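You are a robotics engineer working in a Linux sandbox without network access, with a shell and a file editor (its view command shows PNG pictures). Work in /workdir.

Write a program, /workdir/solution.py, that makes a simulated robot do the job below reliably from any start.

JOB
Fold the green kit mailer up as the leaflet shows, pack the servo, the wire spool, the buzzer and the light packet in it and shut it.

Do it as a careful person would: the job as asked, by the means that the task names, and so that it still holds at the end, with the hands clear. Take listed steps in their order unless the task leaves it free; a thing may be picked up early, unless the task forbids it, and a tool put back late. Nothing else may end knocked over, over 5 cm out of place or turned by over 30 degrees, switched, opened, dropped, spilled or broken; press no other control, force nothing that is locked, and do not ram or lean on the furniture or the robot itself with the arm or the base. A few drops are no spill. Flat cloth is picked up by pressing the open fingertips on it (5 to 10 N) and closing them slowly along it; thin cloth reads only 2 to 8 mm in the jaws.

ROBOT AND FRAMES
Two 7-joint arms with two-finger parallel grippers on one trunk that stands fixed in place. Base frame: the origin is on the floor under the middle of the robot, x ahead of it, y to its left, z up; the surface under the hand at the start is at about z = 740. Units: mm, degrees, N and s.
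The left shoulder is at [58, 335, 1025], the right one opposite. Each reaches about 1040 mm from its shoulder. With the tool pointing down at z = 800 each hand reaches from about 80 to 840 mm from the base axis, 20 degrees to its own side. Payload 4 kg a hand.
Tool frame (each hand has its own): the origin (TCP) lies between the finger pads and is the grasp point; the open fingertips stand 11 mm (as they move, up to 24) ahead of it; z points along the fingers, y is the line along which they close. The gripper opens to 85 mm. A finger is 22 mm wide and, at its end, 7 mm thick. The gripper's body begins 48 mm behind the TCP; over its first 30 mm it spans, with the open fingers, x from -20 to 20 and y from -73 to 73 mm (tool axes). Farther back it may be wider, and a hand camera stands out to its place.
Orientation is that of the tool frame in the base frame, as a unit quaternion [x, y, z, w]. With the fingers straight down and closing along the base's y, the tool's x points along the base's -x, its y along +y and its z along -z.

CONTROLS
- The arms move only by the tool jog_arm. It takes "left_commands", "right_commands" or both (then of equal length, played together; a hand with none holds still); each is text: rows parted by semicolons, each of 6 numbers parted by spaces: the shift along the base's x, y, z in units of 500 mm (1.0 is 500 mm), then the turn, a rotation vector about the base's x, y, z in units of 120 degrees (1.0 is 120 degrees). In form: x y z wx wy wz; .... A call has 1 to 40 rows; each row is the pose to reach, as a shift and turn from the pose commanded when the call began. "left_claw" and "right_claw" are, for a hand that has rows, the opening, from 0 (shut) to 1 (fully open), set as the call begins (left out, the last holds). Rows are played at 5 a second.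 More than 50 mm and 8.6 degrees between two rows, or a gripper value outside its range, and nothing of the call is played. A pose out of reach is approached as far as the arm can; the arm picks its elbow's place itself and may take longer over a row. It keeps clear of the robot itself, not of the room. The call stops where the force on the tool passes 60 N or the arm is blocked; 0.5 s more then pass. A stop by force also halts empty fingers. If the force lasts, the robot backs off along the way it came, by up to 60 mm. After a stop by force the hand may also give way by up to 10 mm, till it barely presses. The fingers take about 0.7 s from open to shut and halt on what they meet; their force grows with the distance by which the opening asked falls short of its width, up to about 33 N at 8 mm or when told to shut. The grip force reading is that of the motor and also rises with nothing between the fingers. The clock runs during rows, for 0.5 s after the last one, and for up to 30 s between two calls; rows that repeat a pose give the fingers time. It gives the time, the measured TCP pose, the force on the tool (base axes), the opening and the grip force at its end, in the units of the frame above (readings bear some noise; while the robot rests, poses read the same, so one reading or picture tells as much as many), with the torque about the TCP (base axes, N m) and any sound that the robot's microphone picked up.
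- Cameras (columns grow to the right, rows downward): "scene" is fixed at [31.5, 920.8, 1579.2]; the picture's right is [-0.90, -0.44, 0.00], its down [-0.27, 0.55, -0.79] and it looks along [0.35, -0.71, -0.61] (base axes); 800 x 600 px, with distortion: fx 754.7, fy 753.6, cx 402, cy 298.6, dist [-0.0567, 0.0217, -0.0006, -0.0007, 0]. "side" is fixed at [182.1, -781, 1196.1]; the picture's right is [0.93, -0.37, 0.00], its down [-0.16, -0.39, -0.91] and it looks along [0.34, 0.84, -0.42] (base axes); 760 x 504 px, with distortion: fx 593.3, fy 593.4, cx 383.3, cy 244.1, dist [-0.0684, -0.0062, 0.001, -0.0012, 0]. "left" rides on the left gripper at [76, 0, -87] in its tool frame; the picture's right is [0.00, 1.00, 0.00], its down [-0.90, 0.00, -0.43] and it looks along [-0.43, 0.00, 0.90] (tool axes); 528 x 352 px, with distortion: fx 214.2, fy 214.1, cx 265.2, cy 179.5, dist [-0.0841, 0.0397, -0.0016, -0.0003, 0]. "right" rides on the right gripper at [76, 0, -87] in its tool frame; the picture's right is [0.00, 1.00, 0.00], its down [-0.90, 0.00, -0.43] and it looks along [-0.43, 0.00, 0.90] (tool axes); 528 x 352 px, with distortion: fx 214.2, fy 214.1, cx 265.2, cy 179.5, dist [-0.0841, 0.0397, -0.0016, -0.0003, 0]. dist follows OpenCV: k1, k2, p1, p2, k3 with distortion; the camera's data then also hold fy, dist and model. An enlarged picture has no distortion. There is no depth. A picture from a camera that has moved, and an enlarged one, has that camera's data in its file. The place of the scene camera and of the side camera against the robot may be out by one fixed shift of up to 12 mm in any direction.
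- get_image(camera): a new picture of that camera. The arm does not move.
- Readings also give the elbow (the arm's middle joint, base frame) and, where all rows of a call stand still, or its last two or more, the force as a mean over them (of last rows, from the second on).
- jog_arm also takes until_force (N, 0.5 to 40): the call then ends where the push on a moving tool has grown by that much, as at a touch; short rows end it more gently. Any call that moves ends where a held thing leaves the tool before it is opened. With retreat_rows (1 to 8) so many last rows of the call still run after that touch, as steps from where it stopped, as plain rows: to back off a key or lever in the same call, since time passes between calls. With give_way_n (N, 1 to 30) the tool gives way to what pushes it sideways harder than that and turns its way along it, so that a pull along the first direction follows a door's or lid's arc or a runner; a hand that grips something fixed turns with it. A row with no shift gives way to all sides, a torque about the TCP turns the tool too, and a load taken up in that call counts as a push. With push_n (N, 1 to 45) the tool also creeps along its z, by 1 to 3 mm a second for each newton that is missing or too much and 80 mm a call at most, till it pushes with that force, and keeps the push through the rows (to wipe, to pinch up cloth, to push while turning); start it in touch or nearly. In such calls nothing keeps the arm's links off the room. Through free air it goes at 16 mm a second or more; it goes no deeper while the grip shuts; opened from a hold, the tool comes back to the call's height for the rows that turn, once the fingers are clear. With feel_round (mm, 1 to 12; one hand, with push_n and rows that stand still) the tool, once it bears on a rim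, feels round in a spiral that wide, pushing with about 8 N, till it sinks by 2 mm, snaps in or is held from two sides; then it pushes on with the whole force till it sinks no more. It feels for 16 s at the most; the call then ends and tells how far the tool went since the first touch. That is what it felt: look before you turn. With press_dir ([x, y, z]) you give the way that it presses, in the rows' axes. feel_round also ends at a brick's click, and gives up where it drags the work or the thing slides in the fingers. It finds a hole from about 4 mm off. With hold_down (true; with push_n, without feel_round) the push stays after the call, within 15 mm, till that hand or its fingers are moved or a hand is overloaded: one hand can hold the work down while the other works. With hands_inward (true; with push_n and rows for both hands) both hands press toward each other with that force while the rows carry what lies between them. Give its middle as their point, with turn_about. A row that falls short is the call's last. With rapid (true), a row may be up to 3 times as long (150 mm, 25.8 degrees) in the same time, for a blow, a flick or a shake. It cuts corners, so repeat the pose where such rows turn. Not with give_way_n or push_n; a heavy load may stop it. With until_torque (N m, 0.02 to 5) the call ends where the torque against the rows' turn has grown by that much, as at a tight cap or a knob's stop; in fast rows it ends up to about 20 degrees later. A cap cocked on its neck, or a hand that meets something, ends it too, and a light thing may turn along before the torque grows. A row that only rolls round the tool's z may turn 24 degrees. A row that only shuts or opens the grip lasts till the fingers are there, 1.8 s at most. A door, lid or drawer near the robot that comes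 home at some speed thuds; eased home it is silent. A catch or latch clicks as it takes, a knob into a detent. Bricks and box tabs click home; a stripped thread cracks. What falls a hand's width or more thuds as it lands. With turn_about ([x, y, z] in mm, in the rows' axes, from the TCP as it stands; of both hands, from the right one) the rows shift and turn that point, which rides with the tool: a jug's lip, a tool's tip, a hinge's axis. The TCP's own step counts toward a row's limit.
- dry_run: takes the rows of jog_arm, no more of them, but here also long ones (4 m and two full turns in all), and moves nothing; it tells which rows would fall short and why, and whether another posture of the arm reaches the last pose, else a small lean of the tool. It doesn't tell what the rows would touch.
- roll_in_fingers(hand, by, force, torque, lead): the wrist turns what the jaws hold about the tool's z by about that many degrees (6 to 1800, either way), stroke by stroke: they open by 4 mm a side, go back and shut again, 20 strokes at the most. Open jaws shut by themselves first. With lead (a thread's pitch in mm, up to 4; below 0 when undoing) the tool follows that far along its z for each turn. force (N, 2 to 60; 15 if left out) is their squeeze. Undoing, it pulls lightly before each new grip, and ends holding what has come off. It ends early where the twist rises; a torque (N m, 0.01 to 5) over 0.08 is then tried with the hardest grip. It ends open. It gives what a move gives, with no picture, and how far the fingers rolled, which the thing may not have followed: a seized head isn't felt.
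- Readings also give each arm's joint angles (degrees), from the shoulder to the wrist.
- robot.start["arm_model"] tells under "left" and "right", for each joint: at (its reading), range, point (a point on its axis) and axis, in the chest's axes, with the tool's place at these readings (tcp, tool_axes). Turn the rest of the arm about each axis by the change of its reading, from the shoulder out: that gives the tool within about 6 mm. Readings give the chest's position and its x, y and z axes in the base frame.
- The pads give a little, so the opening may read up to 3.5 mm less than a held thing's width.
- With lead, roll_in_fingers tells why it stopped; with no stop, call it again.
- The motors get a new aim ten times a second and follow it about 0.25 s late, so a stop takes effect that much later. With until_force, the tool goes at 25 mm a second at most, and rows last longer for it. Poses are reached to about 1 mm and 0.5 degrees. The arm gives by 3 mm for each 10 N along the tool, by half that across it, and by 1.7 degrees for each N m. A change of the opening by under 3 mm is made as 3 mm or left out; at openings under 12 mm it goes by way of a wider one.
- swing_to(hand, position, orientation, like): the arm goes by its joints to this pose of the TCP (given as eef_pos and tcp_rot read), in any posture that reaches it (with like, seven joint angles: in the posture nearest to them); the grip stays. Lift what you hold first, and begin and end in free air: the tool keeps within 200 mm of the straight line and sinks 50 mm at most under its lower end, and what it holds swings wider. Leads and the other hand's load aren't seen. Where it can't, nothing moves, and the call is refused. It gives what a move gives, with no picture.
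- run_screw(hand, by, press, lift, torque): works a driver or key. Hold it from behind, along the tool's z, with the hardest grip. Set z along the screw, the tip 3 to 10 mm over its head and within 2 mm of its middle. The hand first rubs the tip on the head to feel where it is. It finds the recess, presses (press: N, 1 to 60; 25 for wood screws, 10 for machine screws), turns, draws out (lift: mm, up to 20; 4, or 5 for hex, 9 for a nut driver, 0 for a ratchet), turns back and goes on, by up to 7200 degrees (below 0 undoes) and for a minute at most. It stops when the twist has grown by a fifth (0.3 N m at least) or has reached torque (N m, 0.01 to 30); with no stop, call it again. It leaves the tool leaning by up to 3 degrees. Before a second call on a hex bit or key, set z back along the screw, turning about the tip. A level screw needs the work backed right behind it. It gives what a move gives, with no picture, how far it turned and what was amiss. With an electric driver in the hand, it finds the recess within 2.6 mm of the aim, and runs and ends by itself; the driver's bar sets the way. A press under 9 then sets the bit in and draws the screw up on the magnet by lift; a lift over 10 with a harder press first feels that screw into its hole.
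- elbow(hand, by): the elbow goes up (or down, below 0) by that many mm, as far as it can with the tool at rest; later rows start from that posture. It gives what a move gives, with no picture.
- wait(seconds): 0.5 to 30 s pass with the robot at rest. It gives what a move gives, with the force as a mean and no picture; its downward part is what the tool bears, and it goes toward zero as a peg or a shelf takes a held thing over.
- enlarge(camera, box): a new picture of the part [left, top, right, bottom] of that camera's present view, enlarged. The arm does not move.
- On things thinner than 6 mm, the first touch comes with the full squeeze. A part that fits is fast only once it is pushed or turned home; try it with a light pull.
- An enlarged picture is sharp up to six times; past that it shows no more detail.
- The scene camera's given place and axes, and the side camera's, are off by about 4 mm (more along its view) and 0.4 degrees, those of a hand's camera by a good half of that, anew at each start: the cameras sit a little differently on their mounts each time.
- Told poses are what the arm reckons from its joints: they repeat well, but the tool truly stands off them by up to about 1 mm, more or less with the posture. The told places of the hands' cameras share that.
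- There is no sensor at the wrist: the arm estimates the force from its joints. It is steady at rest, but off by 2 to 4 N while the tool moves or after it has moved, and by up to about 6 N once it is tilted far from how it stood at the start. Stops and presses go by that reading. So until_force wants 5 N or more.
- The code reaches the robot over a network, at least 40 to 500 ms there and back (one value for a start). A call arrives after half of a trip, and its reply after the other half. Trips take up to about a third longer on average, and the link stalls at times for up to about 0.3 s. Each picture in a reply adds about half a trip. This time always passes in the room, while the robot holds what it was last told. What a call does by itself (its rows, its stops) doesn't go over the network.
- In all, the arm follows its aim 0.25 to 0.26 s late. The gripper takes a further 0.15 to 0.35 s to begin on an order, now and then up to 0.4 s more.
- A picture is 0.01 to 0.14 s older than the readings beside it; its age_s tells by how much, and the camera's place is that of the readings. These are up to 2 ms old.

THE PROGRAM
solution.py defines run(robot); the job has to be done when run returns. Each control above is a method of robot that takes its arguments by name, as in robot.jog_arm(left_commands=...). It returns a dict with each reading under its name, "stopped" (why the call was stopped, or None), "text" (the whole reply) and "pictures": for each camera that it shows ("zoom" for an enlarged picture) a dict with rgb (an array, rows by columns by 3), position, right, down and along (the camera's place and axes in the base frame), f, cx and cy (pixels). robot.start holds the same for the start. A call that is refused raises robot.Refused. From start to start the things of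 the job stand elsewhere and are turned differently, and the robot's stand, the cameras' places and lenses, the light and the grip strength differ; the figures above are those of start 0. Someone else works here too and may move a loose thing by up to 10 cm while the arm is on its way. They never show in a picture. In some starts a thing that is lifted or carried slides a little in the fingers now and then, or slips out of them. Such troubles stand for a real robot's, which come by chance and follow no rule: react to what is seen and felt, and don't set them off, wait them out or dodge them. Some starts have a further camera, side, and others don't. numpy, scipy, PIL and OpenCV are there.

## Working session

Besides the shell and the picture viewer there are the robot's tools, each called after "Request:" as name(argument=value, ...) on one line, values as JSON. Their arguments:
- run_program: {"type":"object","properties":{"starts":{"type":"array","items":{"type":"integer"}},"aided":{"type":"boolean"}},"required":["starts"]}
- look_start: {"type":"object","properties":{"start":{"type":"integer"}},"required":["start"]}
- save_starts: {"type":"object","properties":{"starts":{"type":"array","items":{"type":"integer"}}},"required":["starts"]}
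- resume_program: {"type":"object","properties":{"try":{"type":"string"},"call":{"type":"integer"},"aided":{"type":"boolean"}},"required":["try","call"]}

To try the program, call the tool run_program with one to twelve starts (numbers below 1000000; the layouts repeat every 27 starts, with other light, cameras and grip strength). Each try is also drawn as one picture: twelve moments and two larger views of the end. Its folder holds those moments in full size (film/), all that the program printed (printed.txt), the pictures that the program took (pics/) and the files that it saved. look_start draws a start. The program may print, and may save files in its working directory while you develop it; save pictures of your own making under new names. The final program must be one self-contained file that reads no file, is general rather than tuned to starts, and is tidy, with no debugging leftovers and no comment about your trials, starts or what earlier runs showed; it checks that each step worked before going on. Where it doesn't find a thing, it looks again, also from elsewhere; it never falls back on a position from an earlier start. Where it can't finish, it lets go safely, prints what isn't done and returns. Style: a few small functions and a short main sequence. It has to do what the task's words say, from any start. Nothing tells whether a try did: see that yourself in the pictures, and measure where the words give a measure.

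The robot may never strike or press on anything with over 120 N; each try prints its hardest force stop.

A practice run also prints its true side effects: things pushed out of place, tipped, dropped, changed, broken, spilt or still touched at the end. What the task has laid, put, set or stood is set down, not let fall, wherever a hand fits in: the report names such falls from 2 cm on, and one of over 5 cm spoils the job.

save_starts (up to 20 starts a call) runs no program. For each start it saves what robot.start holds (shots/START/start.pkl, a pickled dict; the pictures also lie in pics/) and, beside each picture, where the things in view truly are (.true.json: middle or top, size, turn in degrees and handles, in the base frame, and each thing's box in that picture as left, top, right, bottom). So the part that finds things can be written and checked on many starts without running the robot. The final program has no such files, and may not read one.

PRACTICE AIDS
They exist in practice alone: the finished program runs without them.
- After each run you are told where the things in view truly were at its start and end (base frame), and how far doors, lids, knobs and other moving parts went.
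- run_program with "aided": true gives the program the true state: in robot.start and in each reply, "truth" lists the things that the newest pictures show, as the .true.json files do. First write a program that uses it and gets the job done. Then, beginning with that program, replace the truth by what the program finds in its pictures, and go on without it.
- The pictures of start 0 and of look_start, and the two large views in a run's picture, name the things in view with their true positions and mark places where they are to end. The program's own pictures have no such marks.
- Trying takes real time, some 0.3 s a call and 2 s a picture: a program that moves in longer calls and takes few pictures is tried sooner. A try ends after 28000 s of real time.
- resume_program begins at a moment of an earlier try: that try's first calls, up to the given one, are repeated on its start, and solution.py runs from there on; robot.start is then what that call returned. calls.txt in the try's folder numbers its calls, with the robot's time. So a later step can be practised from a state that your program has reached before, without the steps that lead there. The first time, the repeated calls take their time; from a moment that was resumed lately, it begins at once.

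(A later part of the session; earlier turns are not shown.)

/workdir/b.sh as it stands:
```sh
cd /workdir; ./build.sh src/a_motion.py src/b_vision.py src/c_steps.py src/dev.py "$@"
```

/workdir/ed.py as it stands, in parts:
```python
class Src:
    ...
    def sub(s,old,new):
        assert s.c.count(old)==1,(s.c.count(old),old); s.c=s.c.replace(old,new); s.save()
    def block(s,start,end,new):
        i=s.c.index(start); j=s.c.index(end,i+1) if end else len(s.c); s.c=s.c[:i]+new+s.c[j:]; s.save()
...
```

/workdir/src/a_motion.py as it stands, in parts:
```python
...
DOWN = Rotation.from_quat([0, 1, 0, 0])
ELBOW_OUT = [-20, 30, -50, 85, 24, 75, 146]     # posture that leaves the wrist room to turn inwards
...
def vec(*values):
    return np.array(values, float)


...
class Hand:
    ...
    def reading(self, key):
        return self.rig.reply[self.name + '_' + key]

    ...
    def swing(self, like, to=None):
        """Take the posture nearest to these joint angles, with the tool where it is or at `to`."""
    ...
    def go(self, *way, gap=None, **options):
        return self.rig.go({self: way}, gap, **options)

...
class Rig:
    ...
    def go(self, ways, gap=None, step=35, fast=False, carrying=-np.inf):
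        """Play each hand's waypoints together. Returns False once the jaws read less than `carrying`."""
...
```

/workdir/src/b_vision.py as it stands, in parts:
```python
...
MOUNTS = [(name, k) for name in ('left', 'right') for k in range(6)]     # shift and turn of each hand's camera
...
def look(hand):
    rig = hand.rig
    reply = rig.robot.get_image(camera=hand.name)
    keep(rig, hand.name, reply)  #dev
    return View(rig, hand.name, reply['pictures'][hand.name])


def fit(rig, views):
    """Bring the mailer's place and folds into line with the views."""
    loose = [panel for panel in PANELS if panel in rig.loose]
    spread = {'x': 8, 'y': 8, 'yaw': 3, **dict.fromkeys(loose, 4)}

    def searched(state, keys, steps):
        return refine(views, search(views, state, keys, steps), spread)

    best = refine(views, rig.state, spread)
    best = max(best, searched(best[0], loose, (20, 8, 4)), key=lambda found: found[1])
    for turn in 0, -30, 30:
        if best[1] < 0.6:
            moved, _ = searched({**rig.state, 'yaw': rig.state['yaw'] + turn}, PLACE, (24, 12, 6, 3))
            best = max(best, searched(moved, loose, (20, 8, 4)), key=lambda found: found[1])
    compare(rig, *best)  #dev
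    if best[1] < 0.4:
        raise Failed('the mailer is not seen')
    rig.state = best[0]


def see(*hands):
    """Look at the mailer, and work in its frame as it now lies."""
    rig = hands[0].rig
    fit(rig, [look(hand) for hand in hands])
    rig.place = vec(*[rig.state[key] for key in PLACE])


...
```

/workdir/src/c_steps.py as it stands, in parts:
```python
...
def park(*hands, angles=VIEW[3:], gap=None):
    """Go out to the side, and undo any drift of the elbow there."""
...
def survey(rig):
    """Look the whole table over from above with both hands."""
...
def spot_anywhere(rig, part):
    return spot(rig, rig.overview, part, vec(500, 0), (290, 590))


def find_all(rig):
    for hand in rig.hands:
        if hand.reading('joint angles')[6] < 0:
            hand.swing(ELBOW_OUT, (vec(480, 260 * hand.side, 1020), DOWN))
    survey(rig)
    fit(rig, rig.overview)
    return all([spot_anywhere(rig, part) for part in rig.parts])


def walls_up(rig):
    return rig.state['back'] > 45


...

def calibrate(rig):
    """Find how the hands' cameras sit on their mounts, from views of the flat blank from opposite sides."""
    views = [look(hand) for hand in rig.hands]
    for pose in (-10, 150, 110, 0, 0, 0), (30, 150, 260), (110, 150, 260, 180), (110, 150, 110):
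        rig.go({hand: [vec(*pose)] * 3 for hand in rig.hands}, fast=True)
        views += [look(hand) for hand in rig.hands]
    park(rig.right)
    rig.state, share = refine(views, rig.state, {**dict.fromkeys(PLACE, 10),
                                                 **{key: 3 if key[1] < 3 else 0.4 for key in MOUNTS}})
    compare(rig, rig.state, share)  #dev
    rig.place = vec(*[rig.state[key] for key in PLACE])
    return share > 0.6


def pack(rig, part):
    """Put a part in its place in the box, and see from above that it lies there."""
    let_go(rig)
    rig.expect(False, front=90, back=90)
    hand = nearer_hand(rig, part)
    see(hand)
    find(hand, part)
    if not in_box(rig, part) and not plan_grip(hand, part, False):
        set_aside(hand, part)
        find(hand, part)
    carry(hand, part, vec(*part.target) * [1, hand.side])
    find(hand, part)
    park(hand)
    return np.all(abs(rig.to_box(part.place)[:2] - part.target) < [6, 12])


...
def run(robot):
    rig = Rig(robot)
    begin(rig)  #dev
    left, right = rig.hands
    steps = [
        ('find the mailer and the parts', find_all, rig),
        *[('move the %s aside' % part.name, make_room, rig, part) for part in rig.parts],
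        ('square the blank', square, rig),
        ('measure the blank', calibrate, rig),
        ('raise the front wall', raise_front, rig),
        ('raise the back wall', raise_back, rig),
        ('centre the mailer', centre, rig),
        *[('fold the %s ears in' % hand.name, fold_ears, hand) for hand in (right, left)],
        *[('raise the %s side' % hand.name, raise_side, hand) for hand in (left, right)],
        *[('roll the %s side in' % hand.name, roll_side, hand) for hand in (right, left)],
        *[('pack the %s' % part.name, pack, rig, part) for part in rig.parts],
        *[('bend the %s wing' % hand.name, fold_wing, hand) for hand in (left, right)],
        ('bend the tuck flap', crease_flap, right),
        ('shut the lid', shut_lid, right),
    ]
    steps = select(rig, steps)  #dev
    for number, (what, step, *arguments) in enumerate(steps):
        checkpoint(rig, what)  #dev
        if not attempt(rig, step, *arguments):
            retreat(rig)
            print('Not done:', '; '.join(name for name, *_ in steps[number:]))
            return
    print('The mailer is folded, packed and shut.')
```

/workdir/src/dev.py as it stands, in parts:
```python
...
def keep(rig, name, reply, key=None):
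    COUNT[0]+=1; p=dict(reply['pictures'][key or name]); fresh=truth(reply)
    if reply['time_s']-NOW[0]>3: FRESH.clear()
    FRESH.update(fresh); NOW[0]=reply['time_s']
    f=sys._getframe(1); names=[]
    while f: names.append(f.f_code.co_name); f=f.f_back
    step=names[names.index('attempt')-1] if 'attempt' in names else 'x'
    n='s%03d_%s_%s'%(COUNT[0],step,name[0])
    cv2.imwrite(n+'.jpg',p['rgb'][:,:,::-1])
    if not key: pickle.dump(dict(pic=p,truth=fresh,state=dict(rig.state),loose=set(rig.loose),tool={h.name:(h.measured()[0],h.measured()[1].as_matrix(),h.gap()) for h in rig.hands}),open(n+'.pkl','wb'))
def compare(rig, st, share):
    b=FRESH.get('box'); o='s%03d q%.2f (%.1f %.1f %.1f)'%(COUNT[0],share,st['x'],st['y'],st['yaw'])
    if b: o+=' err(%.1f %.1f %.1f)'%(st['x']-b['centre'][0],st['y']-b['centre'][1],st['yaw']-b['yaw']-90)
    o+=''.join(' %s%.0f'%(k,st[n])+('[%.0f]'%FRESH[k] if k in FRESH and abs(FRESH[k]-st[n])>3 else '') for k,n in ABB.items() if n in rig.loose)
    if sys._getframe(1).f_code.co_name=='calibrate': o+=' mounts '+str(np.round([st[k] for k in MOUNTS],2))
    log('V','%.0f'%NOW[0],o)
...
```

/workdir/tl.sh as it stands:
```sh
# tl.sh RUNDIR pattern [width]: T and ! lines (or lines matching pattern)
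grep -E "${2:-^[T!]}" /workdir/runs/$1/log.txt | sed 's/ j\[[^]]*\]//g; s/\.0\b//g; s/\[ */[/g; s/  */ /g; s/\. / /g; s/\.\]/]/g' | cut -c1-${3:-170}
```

Request:
run_program(starts=[11,13,1,7], aided=true)

```text
start 11: the program crashed; ended at 2 s after 2 calls; force stops 0; side effects: none; picture: runs/046_start11/film.png
truly, at the start (base frame, mm): green kit mailer middle [489.0, 33.0, 741.0], turned -101.0 degrees; servo middle [632.0, 261.0, 749.0], turned -104.0 degrees; green kit mailer inside top [493.0, 33.0, 743.0], turned -101.0 degrees; wire spool middle [445.0, 339.0, 750.0], turned -16.0 degrees; buzzer middle [656.0, -347.0, 748.0], turned -4.0 degrees; light packet middle [583.0, -242.0, 749.0], turned -9.0 degrees; green kit mailer left inner wall middle [526.0, 229.0, 741.0], turned to 0.0 degrees (shut 90.0, open 0.0); green kit mailer left wall top middle [520.0, 195.0, 741.0], turned to 0.0 degrees (shut 90.0, open 0.0); green kit mailer left outer wall middle [513.0, 161.0, 741.0], turned to -0.0 degrees (shut 90.0, open 0.0); green kit mailer left back ear middle [597.0, 135.0, 741.0], turned to 0.0 degrees (shut 90.0, open 0.0); green kit mailer right back ear middle [553.0, -100.0, 741.0], turned to 0.0 degrees (shut 90.0, open 0.0); green kit mailer left front ear middle [426.0, 167.0, 741.0], turned to -0.0 degrees (shut 90.0, open 0.0); green kit mailer right wall top middle [459.0, -129.0, 741.0], turned to 0.0 degrees (shut 90.0, open 0.0); green kit mailer right inner wall middle [453.0, -162.0, 741.0], turned to 0.0 degrees (shut 90.0, open 0.0); green kit mailer right outer wall middle [466.0, -94.0, 741.0], turned to -0.0 degrees (shut 90.0, open 0.0); green kit mailer right lid wing middle [641.0, -107.0, 741.0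], turned to 0.0 degrees (shut 90.0, open 0.0)
truly, at the end (base frame, mm): green kit mailer middle [489.0, 33.0, 741.0], turned -101.0 degrees; servo middle [632.0, 261.0, 749.0], turned -104.0 degrees; green kit mailer inside top [493.0, 33.0, 743.0], turned -101.0 degrees; wire spool middle [445.0, 339.0, 750.0], turned -16.0 degrees; buzzer middle [656.0, -347.0, 748.0], turned -4.0 degrees; light packet middle [583.0, -242.0, 749.0], turned -9.0 degrees; green kit mailer right inner wall middle [453.0, -162.0, 741.0], turned to 0.0 degrees (shut 90.0, open 0.0); green kit mailer left wall top middle [520.0, 195.0, 741.0], turned to 0.0 degrees (shut 90.0, open 0.0); green kit mailer left inner wall middle [526.0, 229.0, 741.0], turned to 0.0 degrees (shut 90.0, open 0.0); green kit mailer left front ear middle [426.0, 167.0, 741.0], turned to -0.0 degrees (shut 90.0, open 0.0); green kit mailer left outer wall middle [513.0, 161.0, 741.0], turned to -0.0 degrees (shut 90.0, open 0.0); green kit mailer right wall top middle [459.0, -129.0, 741.0], turned to 0.0 degrees (shut 90.0, open 0.0); green kit mailer right outer wall middle [466.0, -94.0, 741.0], turned to -0.0 degrees (shut 90.0, open 0.0); green kit mailer right back ear middle [553.0, -100.0, 741.0], turned to 0.0 degrees (shut 90.0, open 0.0); green kit mailer left back ear middle [597.0, 135.0, 741.0], turned to 0.0 degrees (shut 90.0, open 0.0); green kit mailer right front ear middle [382.0, -69.0, 741.0], turned to -0.0 degrees (shut 90.0, open 0.0)
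truly, parts that move: green kit mailer left inner wall turns from 90 (shut) to 0 (open) degrees: 0 at the start, 0 to 0 on the way, 0 at the end; green kit mailer left wall top turns from 90 (shut) to 0 (open) degrees: 0 at the start, 0 to 0 on the way, 0 at the end; green kit mailer left outer wall turns from 90 (shut) to 0 (open) degrees: -0 at the start, -0 to -0 on the way, -0 at the end; green kit mailer left back ear turns from 90 (shut) to 0 (open) degrees: 0 at the start, 0 to 0 on the way, 0 at the end; green kit mailer right back ear turns from 90 (shut) to 0 (open) degrees: 0 at the start, 0 to 0 on the way, 0 at the end; green kit mailer left front ear turns from 90 (shut) to 0 (open) degrees: -0 at the start, -0 to -0 on the way, -0 at the end; green kit mailer right wall top turns from 90 (shut) to 0 (open) degrees: 0 at the start, 0 to 0 on the way, 0 at the end; green kit mailer right inner wall turns from 90 (shut) to 0 (open) degrees: 0 at the start, 0 to 0 on the way, 0 at the end
Traceback (most recent call last):
  File "solution.py", line 1286, in run
    if not attempt(rig, step, *arguments):
           ~~~~~~~^^^^^^^^^^^^^^^^^^^^^^^
  File "solution.py", line 1253, in attempt
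    if step(*arguments):
       ~~~~^^^^^^^^^^^^
  File "solution.py", line 959, in find_all
    survey(rig)
    ~~~~~~^^^^^
  File "solution.py", line 948, in survey
    rig.overview += [look(hand) for hand in rig.hands]
                     ~~~~^^^^^^
  File "solution.py", line 517, in look
    keep(rig, hand.name, reply)  #dev
    ~~~~^^^^^^^^^^^^^^^^^^^^^^^
  File "solution.py", line 1321, in keep
    if reply['time_s']-NOW[0]>3: FRESH.clear()
       ~~~~~^^^^^^^^^^
KeyError: 'time_s'

start 13: the program crashed; ended at 19 s after 3 calls; force stops 0; side effects: none; picture: runs/046_start13/film.png
truly, at the start (base frame, mm): green kit mailer middle [397.0, 135.0, 741.0], turned -55.0 degrees; servo middle [500.0, 412.0, 749.0], turned -111.0 degrees; green kit mailer inside top [400.0, 137.0, 743.0], turned -55.0 degrees; wire spool middle [376.0, 378.0, 750.0], turned 20.0 degrees; buzzer middle [496.0, -224.0, 748.0], turned -34.0 degrees; light packet middle [552.0, -138.0, 749.0], turned -62.0 degrees; green kit mailer right inner wall middle [512.0, -28.0, 741.0], turned to 0.0 degrees (shut 90.0, open 0.0); green kit mailer right wall top middle [492.0, 0.0, 741.0], turned to 0.0 degrees (shut 90.0, open 0.0); green kit mailer right outer wall middle [472.0, 28.0, 741.0], turned to -0.0 degrees (shut 90.0, open 0.0); leaflet middle [750.0, 27.0, 873.0], turned -96.0 degrees; green kit mailer right front ear middle [395.0, -13.0, 741.0], turned to -0.0 degrees (shut 90.0, open 0.0); green kit mailer right back ear middle [537.0, 87.0, 741.0], turned to 0.0 degrees (shut 90.0, open 0.0); green kit mailer left lid wing middle [476.0, 326.0, 741.0], turned to 0.0 degrees (shut 90.0, open 0.0); green kit mailer tuck flap middle [607.0, 283.0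, 741.0], turned to -0.0 degrees (shut 90.0, open 0.0); green kit mailer lid middle [539.0, 235.0, 741.0], turned to -0.0 degrees (shut 90.0, open 0.0); green kit mailer left back ear middle [398.0, 283.0, 741.0], turned to 0.0 degrees (shut 90.0, open 0.0)
truly, at the end (base frame, mm): green kit mailer middle [397.0, 135.0, 741.0], turned -55.0 degrees; servo middle [500.0, 412.0, 749.0], turned -111.0 degrees; green kit mailer inside top [400.0, 137.0, 743.0], turned -55.0 degrees; wire spool middle [376.0, 378.0, 750.0], turned 20.0 degrees; buzzer middle [496.0, -224.0, 748.0], turned -34.0 degrees; light packet middle [552.0, -138.0, 749.0], turned -62.0 degrees; green kit mailer back wall middle [469.0, 186.0, 741.0], turned to -0.0 degrees (shut 90.0, open 0.0); green kit mailer lid middle [539.0, 235.0, 741.0], turned to -0.0 degrees (shut 90.0, open 0.0); green kit mailer left back ear middle [398.0, 283.0, 741.0], turned to 0.0 degrees (shut 90.0, open 0.0); green kit mailer left lid wing middle [476.0, 326.0, 741.0], turned to 0.0 degrees (shut 90.0, open 0.0); green kit mailer left outer wall middle [322.0, 241.0, 741.0], turned to -0.0 degrees (shut 90.0, open 0.0); green kit mailer right back ear middle [537.0, 87.0, 741.0], turned to 0.0 degrees (shut 90.0, open 0.0); green kit mailer tuck flap middle [607.0, 283.0, 741.0], turned to -0.0 degrees (shut 90.0, open 0.0); green kit mailer right lid wing middle [603.0, 145.0, 741.0], turned to 0.0 degrees (shut 90.0, open 0.0); green kit mailer left wall top middle [302.0, 269.0, 741.0], turned to 0.0 degrees (shut 90.0, open 0.0); green kit mailer right outer wall middle [472.0, 28.0, 741.0], turned to -0.0 degrees (shut 90.0, open 0.0)
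truly, parts that move: green kit mailer right inner wall turns from 90 (shut) to 0 (open) degrees: 0 at the start, 0 to 0 on the way, 0 at the end; green kit mailer right wall top turns from 90 (shut) to 0 (open) degrees: 0 at the start, 0 to 0 on the way, 0 at the end; green kit mailer right outer wall turns from 90 (shut) to 0 (open) degrees: -0 at the start, -0 to -0 on the way, -0 at the end; green kit mailer right front ear turns from 90 (shut) to 0 (open) degrees: -0 at the start, -0 to -0 on the way, -0 at the end; green kit mailer right back ear turns from 90 (shut) to 0 (open) degrees: 0 at the start, 0 to 0 on the way, 0 at the end; green kit mailer left lid wing turns from 90 (shut) to 0 (open) degrees: 0 at the start, 0 to 0 on the way, 0 at the end; green kit mailer tuck flap turns from 90 (shut) to 0 (open) degrees: -0 at the start, -0 to -0 on the way, -0 at the end; green kit mailer lid turns from 90 (shut) to 0 (open) degrees: -0 at the start, -0 to -0 on the way, -0 at the end
Traceback (most recent call last):
  File "solution.py", line 1286, in run
    if not attempt(rig, step, *arguments):
           ~~~~~~~^^^^^^^^^^^^^^^^^^^^^^^
  File "solution.py", line 1253, in attempt
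    if step(*arguments):
       ~~~~^^^^^^^^^^^^
  File "solution.py", line 959, in find_all
    survey(rig)
    ~~~~~~^^^^^
  File "solution.py", line 948, in survey
    rig.overview += [look(hand) for hand in rig.hands]
                     ~~~~^^^^^^
  File "solution.py", line 517, in look
    keep(rig, hand.name, reply)  #dev
    ~~~~^^^^^^^^^^^^^^^^^^^^^^^
  File "solution.py", line 1321, in keep
    if reply['time_s']-NOW[0]>3: FRESH.clear()
       ~~~~~^^^^^^^^^^
KeyError: 'time_s'

start 1: the program crashed; ended at 18 s after 3 calls; force stops 0; side effects: none; picture: runs/046_start1/film.png
truly, at the start (base frame, mm): green kit mailer middle [321.0, -24.0, 741.0], turned -64.0 degrees; servo middle [312.0, 317.0, 749.0], turned 172.0 degrees; green kit mailer inside top [325.0, -22.0, 743.0], turned -64.0 degrees; wire spool middle [492.0, 276.0, 750.0], turned -35.0 degrees; buzzer middle [459.0, -379.0, 748.0], turned -138.0 degrees; light packet middle [334.0, -411.0, 749.0], turned 178.0 degrees; green kit mailer tuck flap middle [553.0, 87.0, 741.0], turned to -0.0 degrees (shut 90.0, open 0.0); green kit mailer lid middle [479.0, 51.0, 741.0], turned to -0.0 degrees (shut 90.0, open 0.0); green kit mailer left lid wing middle [431.0, 151.0, 741.0], turned to 0.0 degrees (shut 90.0, open 0.0); green kit mailer right inner wall middle [407.0, -204.0, 741.0], turned to 0.0 degrees (shut 90.0, open 0.0); green kit mailer right wall top middle [393.0, -173.0, 741.0], turned to 0.0 degrees (shut 90.0, open 0.0); green kit mailer right lid wing middle [527.0, -48.0, 741.0], turned to 0.0 degrees (shut 90.0, open 0.0); green kit mailer back wall middle [401.0, 14.0, 741.0], turned to -0.0 degrees (shut 90.0, open 0.0); green kit mailer left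 back ear middle [348.0, 121.0, 741.0], turned to 0.0 degrees (shut 90.0, open 0.0); green kit mailer right outer wall middle [377.0, -141.0, 741.0], turned to -0.0 degrees (shut 90.0, open 0.0); leaflet middle [751.0, -74.0, 873.0], turned -96.0 degrees
truly, at the end (base frame, mm): green kit mailer middle [321.0, -24.0, 741.0], turned -64.0 degrees; servo middle [312.0, 317.0, 749.0], turned 172.0 degrees; green kit mailer inside top [325.0, -22.0, 743.0], turned -64.0 degrees; wire spool middle [492.0, 276.0, 750.0], turned -35.0 degrees; buzzer middle [459.0, -379.0, 748.0], turned -138.0 degrees; light packet middle [334.0, -411.0, 749.0], turned 178.0 degrees; green kit mailer right inner wall middle [407.0, -204.0, 741.0], turned to 0.0 degrees (shut 90.0, open 0.0); green kit mailer left lid wing middle [431.0, 151.0, 741.0], turned to 0.0 degrees (shut 90.0, open 0.0); green kit mailer right wall top middle [393.0, -173.0, 741.0], turned to 0.0 degrees (shut 90.0, open 0.0); green kit mailer right outer wall middle [377.0, -141.0, 741.0], turned to -0.0 degrees (shut 90.0, open 0.0); green kit mailer right back ear middle [451.0, -95.0, 741.0], turned to 0.0 degrees (shut 90.0, open 0.0); green kit mailer left back ear middle [348.0, 121.0, 741.0], turned to 0.0 degrees (shut 90.0, open 0.0); green kit mailer tuck flap middle [553.0, 87.0, 741.0], turned to -0.0 degrees (shut 90.0, open 0.0); green kit mailer lid middle [479.0, 51.0, 741.0], turned to -0.0 degrees (shut 90.0, open 0.0); green kit mailer right front ear middle [295.0, -170.0, 741.0], turned to -0.0 degrees (shut 90.0, open 0.0); green kit mailer right lid wing middle [527.0, -48.0, 741.0], turned to 0.0 degrees (shut 90.0, open 0.0)
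truly, parts that move: green kit mailer tuck flap turns from 90 (shut) to 0 (open) degrees: -0 at the start, -0 to -0 on the way, -0 at the end; green kit mailer lid turns from 90 (shut) to 0 (open) degrees: -0 at the start, -0 to -0 on the way, -0 at the end; green kit mailer left lid wing turns from 90 (shut) to 0 (open) degrees: 0 at the start, 0 to 0 on the way, 0 at the end; green kit mailer right inner wall turns from 90 (shut) to 0 (open) degrees: 0 at the start, 0 to 0 on the way, 0 at the end; green kit mailer right wall top turns from 90 (shut) to 0 (open) degrees: 0 at the start, 0 to 0 on the way, 0 at the end; green kit mailer right lid wing turns from 90 (shut) to 0 (open) degrees: 0 at the start, 0 to 0 on the way, 0 at the end; green kit mailer back wall turns from 90 (shut) to 0 (open) degrees: -0 at the start, -0 to -0 on the way, -0 at the end; green kit mailer left back ear turns from 90 (shut) to 0 (open) degrees: 0 at the start, 0 to 0 on the way, 0 at the end
Traceback (most recent call last):
  File "solution.py", line 1286, in run
    if not attempt(rig, step, *arguments):
           ~~~~~~~^^^^^^^^^^^^^^^^^^^^^^^
  File "solution.py", line 1253, in attempt
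    if step(*arguments):
       ~~~~^^^^^^^^^^^^
  File "solution.py", line 959, in find_all
    survey(rig)
    ~~~~~~^^^^^
  File "solution.py", line 948, in survey
    rig.overview += [look(hand) for hand in rig.hands]
                     ~~~~^^^^^^
  File "solution.py", line 517, in look
    keep(rig, hand.name, reply)  #dev
    ~~~~^^^^^^^^^^^^^^^^^^^^^^^
  File "solution.py", line 1321, in keep
    if reply['time_s']-NOW[0]>3: FRESH.clear()
       ~~~~~^^^^^^^^^^
KeyError: 'time_s'

start 7: the program crashed; ended at 18 s after 3 calls; force stops 0; side effects: none; picture: runs/046_start7/film.png
truly, at the start (base frame, mm): green kit mailer middle [362.0, 75.0, 741.0], turned -94.0 degrees; servo middle [482.0, 383.0, 749.0], turned -99.0 degrees; green kit mailer inside top [366.0, 74.0, 743.0], turned -94.0 degrees; wire spool middle [525.0, 263.0, 750.0], turned 125.0 degrees; buzzer middle [394.0, -276.0, 748.0], turned -99.0 degrees; light packet middle [525.0, -252.0, 749.0], turned 5.0 degrees; green kit mailer right lid wing middle [529.0, -46.0, 741.0], turned to 0.0 degrees (shut 90.0, open 0.0); green kit mailer right back ear middle [441.0, -51.0, 741.0], turned to 0.0 degrees (shut 90.0, open 0.0); green kit mailer right inner wall middle [349.0, -124.0, 741.0], turned to 0.0 degrees (shut 90.0, open 0.0); green kit mailer right wall top middle [351.0, -90.0, 741.0], turned to 0.0 degrees (shut 90.0, open 0.0); green kit mailer right outer wall middle [354.0, -55.0, 741.0], turned to -0.0 degrees (shut 90.0, open 0.0); green kit mailer left lid wing middle [543.0, 174.0, 741.0], turned to 0.0 degrees (shut 90.0, open 0.0); green kit mailer left inner wall middle [374.0, 273.0, 741.0], turned to 0.0 degrees (shut 90.0, open 0.0);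 green kit mailer left back ear middle [456.0, 189.0, 741.0], turned to 0.0 degrees (shut 90.0, open 0.0); green kit mailer lid middle [536.0, 64.0, 741.0], turned to -0.0 degrees (shut 90.0, open 0.0); green kit mailer left wall top middle [372.0, 239.0, 741.0], turned to 0.0 degrees (shut 90.0, open 0.0)
truly, at the end (base frame, mm): green kit mailer middle [362.0, 75.0, 741.0], turned -94.0 degrees; servo middle [482.0, 383.0, 749.0], turned -99.0 degrees; green kit mailer inside top [366.0, 74.0, 743.0], turned -94.0 degrees; wire spool middle [525.0, 263.0, 750.0], turned 125.0 degrees; buzzer middle [394.0, -276.0, 748.0], turned -99.0 degrees; light packet middle [525.0, -252.0, 749.0], turned 5.0 degrees; green kit mailer left back ear middle [456.0, 189.0, 741.0], turned to 0.0 degrees (shut 90.0, open 0.0); green kit mailer left lid wing middle [543.0, 174.0, 741.0], turned to 0.0 degrees (shut 90.0, open 0.0); green kit mailer left wall top middle [372.0, 239.0, 741.0], turned to 0.0 degrees (shut 90.0, open 0.0); green kit mailer left outer wall middle [370.0, 204.0, 741.0], turned to -0.0 degrees (shut 90.0, open 0.0); green kit mailer left inner wall middle [374.0, 273.0, 741.0], turned to 0.0 degrees (shut 90.0, open 0.0); green kit mailer right inner wall middle [349.0, -124.0, 741.0], turned to 0.0 degrees (shut 90.0, open 0.0); green kit mailer back wall middle [450.0, 69.0, 741.0], turned to -0.0 degrees (shut 90.0, open 0.0); green kit mailer right back ear middle [441.0, -51.0, 741.0], turned to 0.0 degrees (shut 90.0, open 0.0); green kit mailer lid middle [536.0, 64.0, 741.0], turned to -0.0 degrees (shut 90.0, open 0.0); green kit mailer right wall top middle [351.0, -90.0, 741.0], turned to 0.0 degrees (shut 90.0, open 0.0)
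truly, parts that move: green kit mailer right lid wing turns from 90 (shut) to 0 (open) degrees: 0 at the start, 0 to 0 on the way, 0 at the end; green kit mailer right back ear turns from 90 (shut) to 0 (open) degrees: 0 at the start, 0 to 0 on the way, 0 at the end; green kit mailer right inner wall turns from 90 (shut) to 0 (open) degrees: 0 at the start, 0 to 0 on the way, 0 at the end; green kit mailer right wall top turns from 90 (shut) to 0 (open) degrees: 0 at the start, 0 to 0 on the way, 0 at the end; green kit mailer right outer wall turns from 90 (shut) to 0 (open) degrees: -0 at the start, -0 to -0 on the way, -0 at the end; green kit mailer left lid wing turns from 90 (shut) to 0 (open) degrees: 0 at the start, 0 to 0 on the way, 0 at the end; green kit mailer left inner wall turns from 90 (shut) to 0 (open) degrees: 0 at the start, 0 to 0 on the way, 0 at the end; green kit mailer left back ear turns from 90 (shut) to 0 (open) degrees: 0 at the start, 0 to 0 on the way, 0 at the end
Traceback (most recent call last):
  File "solution.py", line 1286, in run
    if not attempt(rig, step, *arguments):
           ~~~~~~~^^^^^^^^^^^^^^^^^^^^^^^
  File "solution.py", line 1253, in attempt
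    if step(*arguments):
       ~~~~^^^^^^^^^^^^
  File "solution.py", line 959, in find_all
    survey(rig)
    ~~~~~~^^^^^
  File "solution.py", line 948, in survey
    rig.overview += [look(hand) for hand in rig.hands]
                     ~~~~^^^^^^
  File "solution.py", line 517, in look
    keep(rig, hand.name, reply)  #dev
    ~~~~^^^^^^^^^^^^^^^^^^^^^^^
  File "solution.py", line 1321, in keep
    if reply['time_s']-NOW[0]>3: FRESH.clear()
       ~~~~~^^^^^^^^^^
KeyError: 'time_s'
```

```bash
cd /workdir; sed -i "s/if reply\['time_s'\]-NOW\[0\]>3/if rig.reply['time_s']-NOW[0]>0.1/; s/NOW\[0\]=reply\['time_s'\]/NOW[0]=rig.reply['time_s']/" src/dev.py; grep -n "NOW\[0\]" src/dev.py | head -3 | cut -c1-150
cat > x_first.py <<'E'
def select(rig, steps): return steps[:7]
E
./b.sh x_first.py; df -h . | tail -1; du -sh runs
```

```text
31:    if rig.reply['time_s']-NOW[0]>0.1: FRESH.clear()
32:    FRESH.update(fresh); NOW[0]=rig.reply['time_s']
44:    log('V','%.0f'%NOW[0],o)
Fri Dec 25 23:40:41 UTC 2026
/dev/vda        252G  2.9G   79G   4% /
1.2G	runs
```

Request:
run_program(starts=[11], aided=true)

```text
start 11: the program ran to its end; ended at 77 s after 40 calls; force stops 0; side effects: none; picture: runs/047_start11/film.png
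truly, at the start (base frame, mm): green kit mailer middle [489.0, 33.0, 741.0], turned -101.0 degrees; servo middle [632.0, 261.0, 749.0], turned -104.0 degrees; green kit mailer inside top [493.0, 33.0, 743.0], turned -101.0 degrees; wire spool middle [445.0, 339.0, 750.0], turned -16.0 degrees; buzzer middle [656.0, -347.0, 748.0], turned -4.0 degrees; light packet middle [583.0, -242.0, 749.0], turned -9.0 degrees; green kit mailer left inner wall middle [526.0, 229.0, 741.0], turned to 0.0 degrees (shut 90.0, open 0.0); green kit mailer left wall top middle [520.0, 195.0, 741.0], turned to 0.0 degrees (shut 90.0, open 0.0); green kit mailer left outer wall middle [513.0, 161.0, 741.0], turned to -0.0 degrees (shut 90.0, open 0.0); green kit mailer left back ear middle [597.0, 135.0, 741.0], turned to 0.0 degrees (shut 90.0, open 0.0); green kit mailer right back ear middle [553.0, -100.0, 741.0], turned to 0.0 degrees (shut 90.0, open 0.0); green kit mailer left front ear middle [426.0, 167.0, 741.0], turned to -0.0 degrees (shut 90.0, open 0.0); green kit mailer right wall top middle [459.0, -129.0, 741.0], turned to 0.0 degrees (shut 90.0, open 0.0); green kit mailer right inner wall middle [453.0, -162.0, 741.0], turned to 0.0 degrees (shut 90.0, open 0.0); green kit mailer right outer wall middle [466.0, -94.0, 741.0], turned to -0.0 degrees (shut 90.0, open 0.0); green kit mailer right lid wing middle [641.0, -107.0, 741.0], turned to 0.0 degrees (shut 90.0, open 0.0)
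truly, at the end (base frame, mm): green kit mailer middle [416.0, 7.0, 742.0], turned -92.0 degrees; servo middle [632.0, 261.0, 749.0], turned -104.0 degrees; green kit mailer inside top [420.0, 7.0, 743.0], turned -92.0 degrees; wire spool middle [445.0, 339.0, 750.0], turned -16.0 degrees; buzzer middle [656.0, -347.0, 748.0], turned -4.0 degrees; light packet middle [555.0, -355.0, 749.0], turned 90.0 degrees; green kit mailer left back ear middle [506.0, 124.0, 742.0], turned to 0.1 degrees (shut 90.0, open 0.0); green kit mailer left lid wing middle [594.0, 112.0, 742.0], turned to 0.1 degrees (shut 90.0, open 0.0); green kit mailer left outer wall middle [420.0, 137.0, 741.0], turned to 0.0 degrees (shut 90.0, open 0.0); green kit mailer left wall top middle [421.0, 172.0, 742.0], turned to 0.7 degrees (shut 90.0, open 0.0); green kit mailer left inner wall middle [422.0, 206.0, 742.0], turned to 0.0 degrees (shut 90.0, open 0.0); green kit mailer right inner wall middle [409.0, -192.0, 742.0], turned to -0.0 degrees (shut 90.0, open 0.0); green kit mailer back wall middle [504.0, 4.0, 742.0], turned to 0.0 degrees (shut 90.0, open 0.0); green kit mailer lid middle [590.0, 1.0, 742.0], turned to -0.0 degrees (shut 90.0, open 0.0); green kit mailer right wall top middle [411.0, -158.0, 742.0], turned to 0.2 degrees (shut 90.0, open 0.0); green kit mailer right outer wall middle [412.0, -123.0, 742.0], turned to -0.0 degrees (shut 90.0, open 0.0)
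truly, parts that move: green kit mailer left inner wall turns from 90 (shut) to 0 (open) degrees: 0 at the start, 0 to 0 on the way, 0 at the end; green kit mailer left wall top turns from 90 (shut) to 0 (open) degrees: 0 at the start, 0 to 0.7 on the way, 0.7 at the end; green kit mailer left outer wall turns from 90 (shut) to 0 (open) degrees: -0 at the start, -0 to -0 on the way, 0 at the end; green kit mailer left back ear turns from 90 (shut) to 0 (open) degrees: 0 at the start, 0 to 0.1 on the way, 0.1 at the end; green kit mailer right back ear turns from 90 (shut) to 0 (open) degrees: 0 at the start, 0 to 0 on the way, 0 at the end; green kit mailer left front ear turns from 90 (shut) to 0 (open) degrees: -0 at the start, -0 to 0.1 on the way, 0.1 at the end; green kit mailer right wall top turns from 90 (shut) to 0 (open) degrees: 0 at the start, 0 to 0.7 on the way, 0.2 at the end; green kit mailer right inner wall turns from 90 (shut) to 0 (open) degrees: 0 at the start, 0 to 0 on the way, -0 at the end
The mailer is folded, packed and shut.
```

```bash
cd /workdir; ./tl.sh 047_start11 '^[SVP!]' 220; ls runs/047_start11 | head -50 | tr '\n' ' '
```

```text
S 0 call 0 find the mailer and the parts
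V 4 s004 q0.67 (488.7 26.9 -10.5) err(-0.3 -6.1 0.5)
P 4 s004 ser 0.95 (632 255 258) err[-3.4 -5.2] 2
P 4 s004 wir 0.97 (445 332 0) err[0 -7]
P 4 s004 buz 0.97 (659 -350 0) err[3 -3]
P 4 s004 lig 0.98 (588 -244 171) err[5 -2] 0
S 4 call 6 move the servo aside
S 4 call 6 move the wire spool aside
S 4 call 6 move the buzzer aside
S 4 call 6 move the light packet aside
P 18 s005 lig 0.97 (590 -244 171) err[7 -2] 0
P 23 s006 lig 0.94 (576 -246 171) err[-7 -4] 0
P 39 s007 lig 0.96 (558 -361 270) err[3 -6] 0
S 39 call 18 square the blank
V 52 s009 q0.44 (416.7 3 -1.8) err(0.7 -4 0.2)
S 52 call 25 measure the blank
V 69 s019 q0.79 (416.3 6.6 -1.9) err(0.3 -0.4 0.1) mounts [-4.89 2.1 -1.34 0.45 -0.09 -0.13 -1.87 2.97 -4.88 0.13 0.1 -0.08]
c000.ck c006.ck c018.ck c025.ck calls.txt film film.png log.txt pics printed.txt s001_find_all_l.jpg s001_find_all_l.pkl s002_find_all_r.jpg s002_find_all_r.pkl s003_find_all_l.jpg s003_find_all_l.pkl s004_find_all_r.jpg s004_find_all_r.pkl s005_make_room_r.jpg s005_make_room_r.pkl s006_make_room_r.jpg s006_make_room_r.pkl s007_make_room_r.jpg s007_make_room_r.pkl s008_square_l.jpg s008_square_l.pkl s009_square_r.jpg s009_square_r.pkl s010_calibrate_l.jpg s010_calibrate_l.pkl s011_calibrate_r.jpg s011_calibrate_r.pkl s012_calibrate_l.jpg s012_calibrate_l.pkl s013_calibrate_r.jpg s013_calibrate_r.pkl s014_calibrate_l.jpg s014_calibrate_l.pkl s015_calibrate_r.jpg s015_calibrate_r.pkl s016_calibrate_l.jpg s016_calibrate_l.pkl s017_calibrate_r.jpg s017_calibrate_r.pkl s018_calibrate_l.jpg s018_calibrate_l.pkl s019_calibrate_r.jpg s019_calibrate_r.pkl solution.py 
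```

```bash
cd /workdir; cat ed.py; python3 - <<'E'
from ed import Src
v=Src('src/b_vision.py')
v.sub('''def fit(rig, views):
    """Bring the mailer's place and folds into line with the views."""''','''def fit(rig, views, mounts=(), least=0.4):
    """Bring the mailer's place and folds, and any camera `mounts`, into line with the views."""''')
v.sub('''    spread = {'x': 8, 'y': 8, 'yaw': 3, **dict.fromkeys(loose, 4)}
''','''    spread = {'x': 8, 'y': 8, 'yaw': 3, **dict.fromkeys(loose, 4), **{key: 3 if key[1] < 3 else 0.4 for key in mounts}}
''')
v.sub("if best[1] < 0.4:","if best[1] < least:")
E
grep -n "least" src/b_vision.py | head
```

```text
class Src:
    def __init__(s,f): s.f=f; s.c=open(f).read()
    def sub(s,old,new):
        assert s.c.count(old)==1,(s.c.count(old),old); s.c=s.c.replace(old,new); s.save()
    def block(s,start,end,new):
        i=s.c.index(start); j=s.c.index(end,i+1) if end else len(s.c); s.c=s.c[:i]+new+s.c[j:]; s.save()
    def save(s): open(s.f,'w').write(s.c)
293:def fit(rig, views, mounts=(), least=0.4):
308:    if best[1] < least:
320:def spot(rig, views, part, centre, radius, least=0.9):
325:    if likeness > least:
327:    return likeness > least
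```

```bash
cd /workdir; python3 - <<'E'
from ed import Src
c=Src('src/c_steps.py')
c.block('def find_all(rig):','def walls_up(rig):','''def calibrate(rig):
    """Find how the hands' cameras sit on their mounts, from views of the flat blank from opposite sides."""
    fit(rig, rig.overview, MOUNTS)
    rig.place, views = vec(np.clip(rig.state['x'], 360, 430), np.clip(rig.state['y'], -50, 50), 0), []
    for pose in (100, 150, 260, 180, 0, 0), (100, 150, 120, 180, 0, 0), (-10, 150, 120, 0, 0, 0):
        rig.go({hand: [vec(*pose)] * 3 for hand in rig.hands}, fast=True)
        views += [look(hand) for hand in rig.hands]
    fit(rig, rig.overview + views, MOUNTS, least=0.6)


def find_all(rig):
    for hand in rig.hands:
        if hand.reading('joint angles')[6] < 0:
            hand.swing(ELBOW_OUT, (vec(480, 260 * hand.side, 1020), DOWN))
    survey(rig)
    calibrate(rig)
    park(*rig.hands)
    see(*rig.hands)
    return all([spot_anywhere(rig, part) for part in rig.parts])


''')
c.block('def calibrate(rig):\n    """Find how the hands\' cameras sit on their mounts, from views of the flat blank from opposite sides."""\n    views =','def pack(rig, part):','')
c.sub("        ('measure the blank', calibrate, rig),\n","")
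d=Src('src/dev.py')
d.sub("if sys._getframe(1).f_code.co_name=='calibrate'","if sys._getframe(2).f_code.co_name=='calibrate'")
E
grep -n "def calibrate" src/c_steps.py; sed -n '/^def square/,/^def pack/p' src/c_steps.py
```

```text
400:def calibrate(rig):
def square(rig):
    """Slide the flat blank to where both hands can raise its walls, no further out than it lay."""
    rig.place = vec(*[rig.state[key] for key in PLACE])
    nearest = min(faces[..., 0].min() for faces in corners(rig.state).values())
    return slide(rig, np.clip(nearest + 123, 325, 415), 0, 150)


def pack(rig, part):
```

```bash
cd /workdir; python3 - <<'E'
from ed import Src
c=Src('src/c_steps.py')
c.sub('''    calibrate(rig)
    park(*rig.hands)
    see(*rig.hands)
''','''    calibrate(rig)
''')
E
./b.sh; timeout 550 python3 fake2.py 24 2>&1 | tail -5
```

```text
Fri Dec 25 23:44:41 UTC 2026
The mailer is folded, packed and shut.
735.9999999999998 343
```

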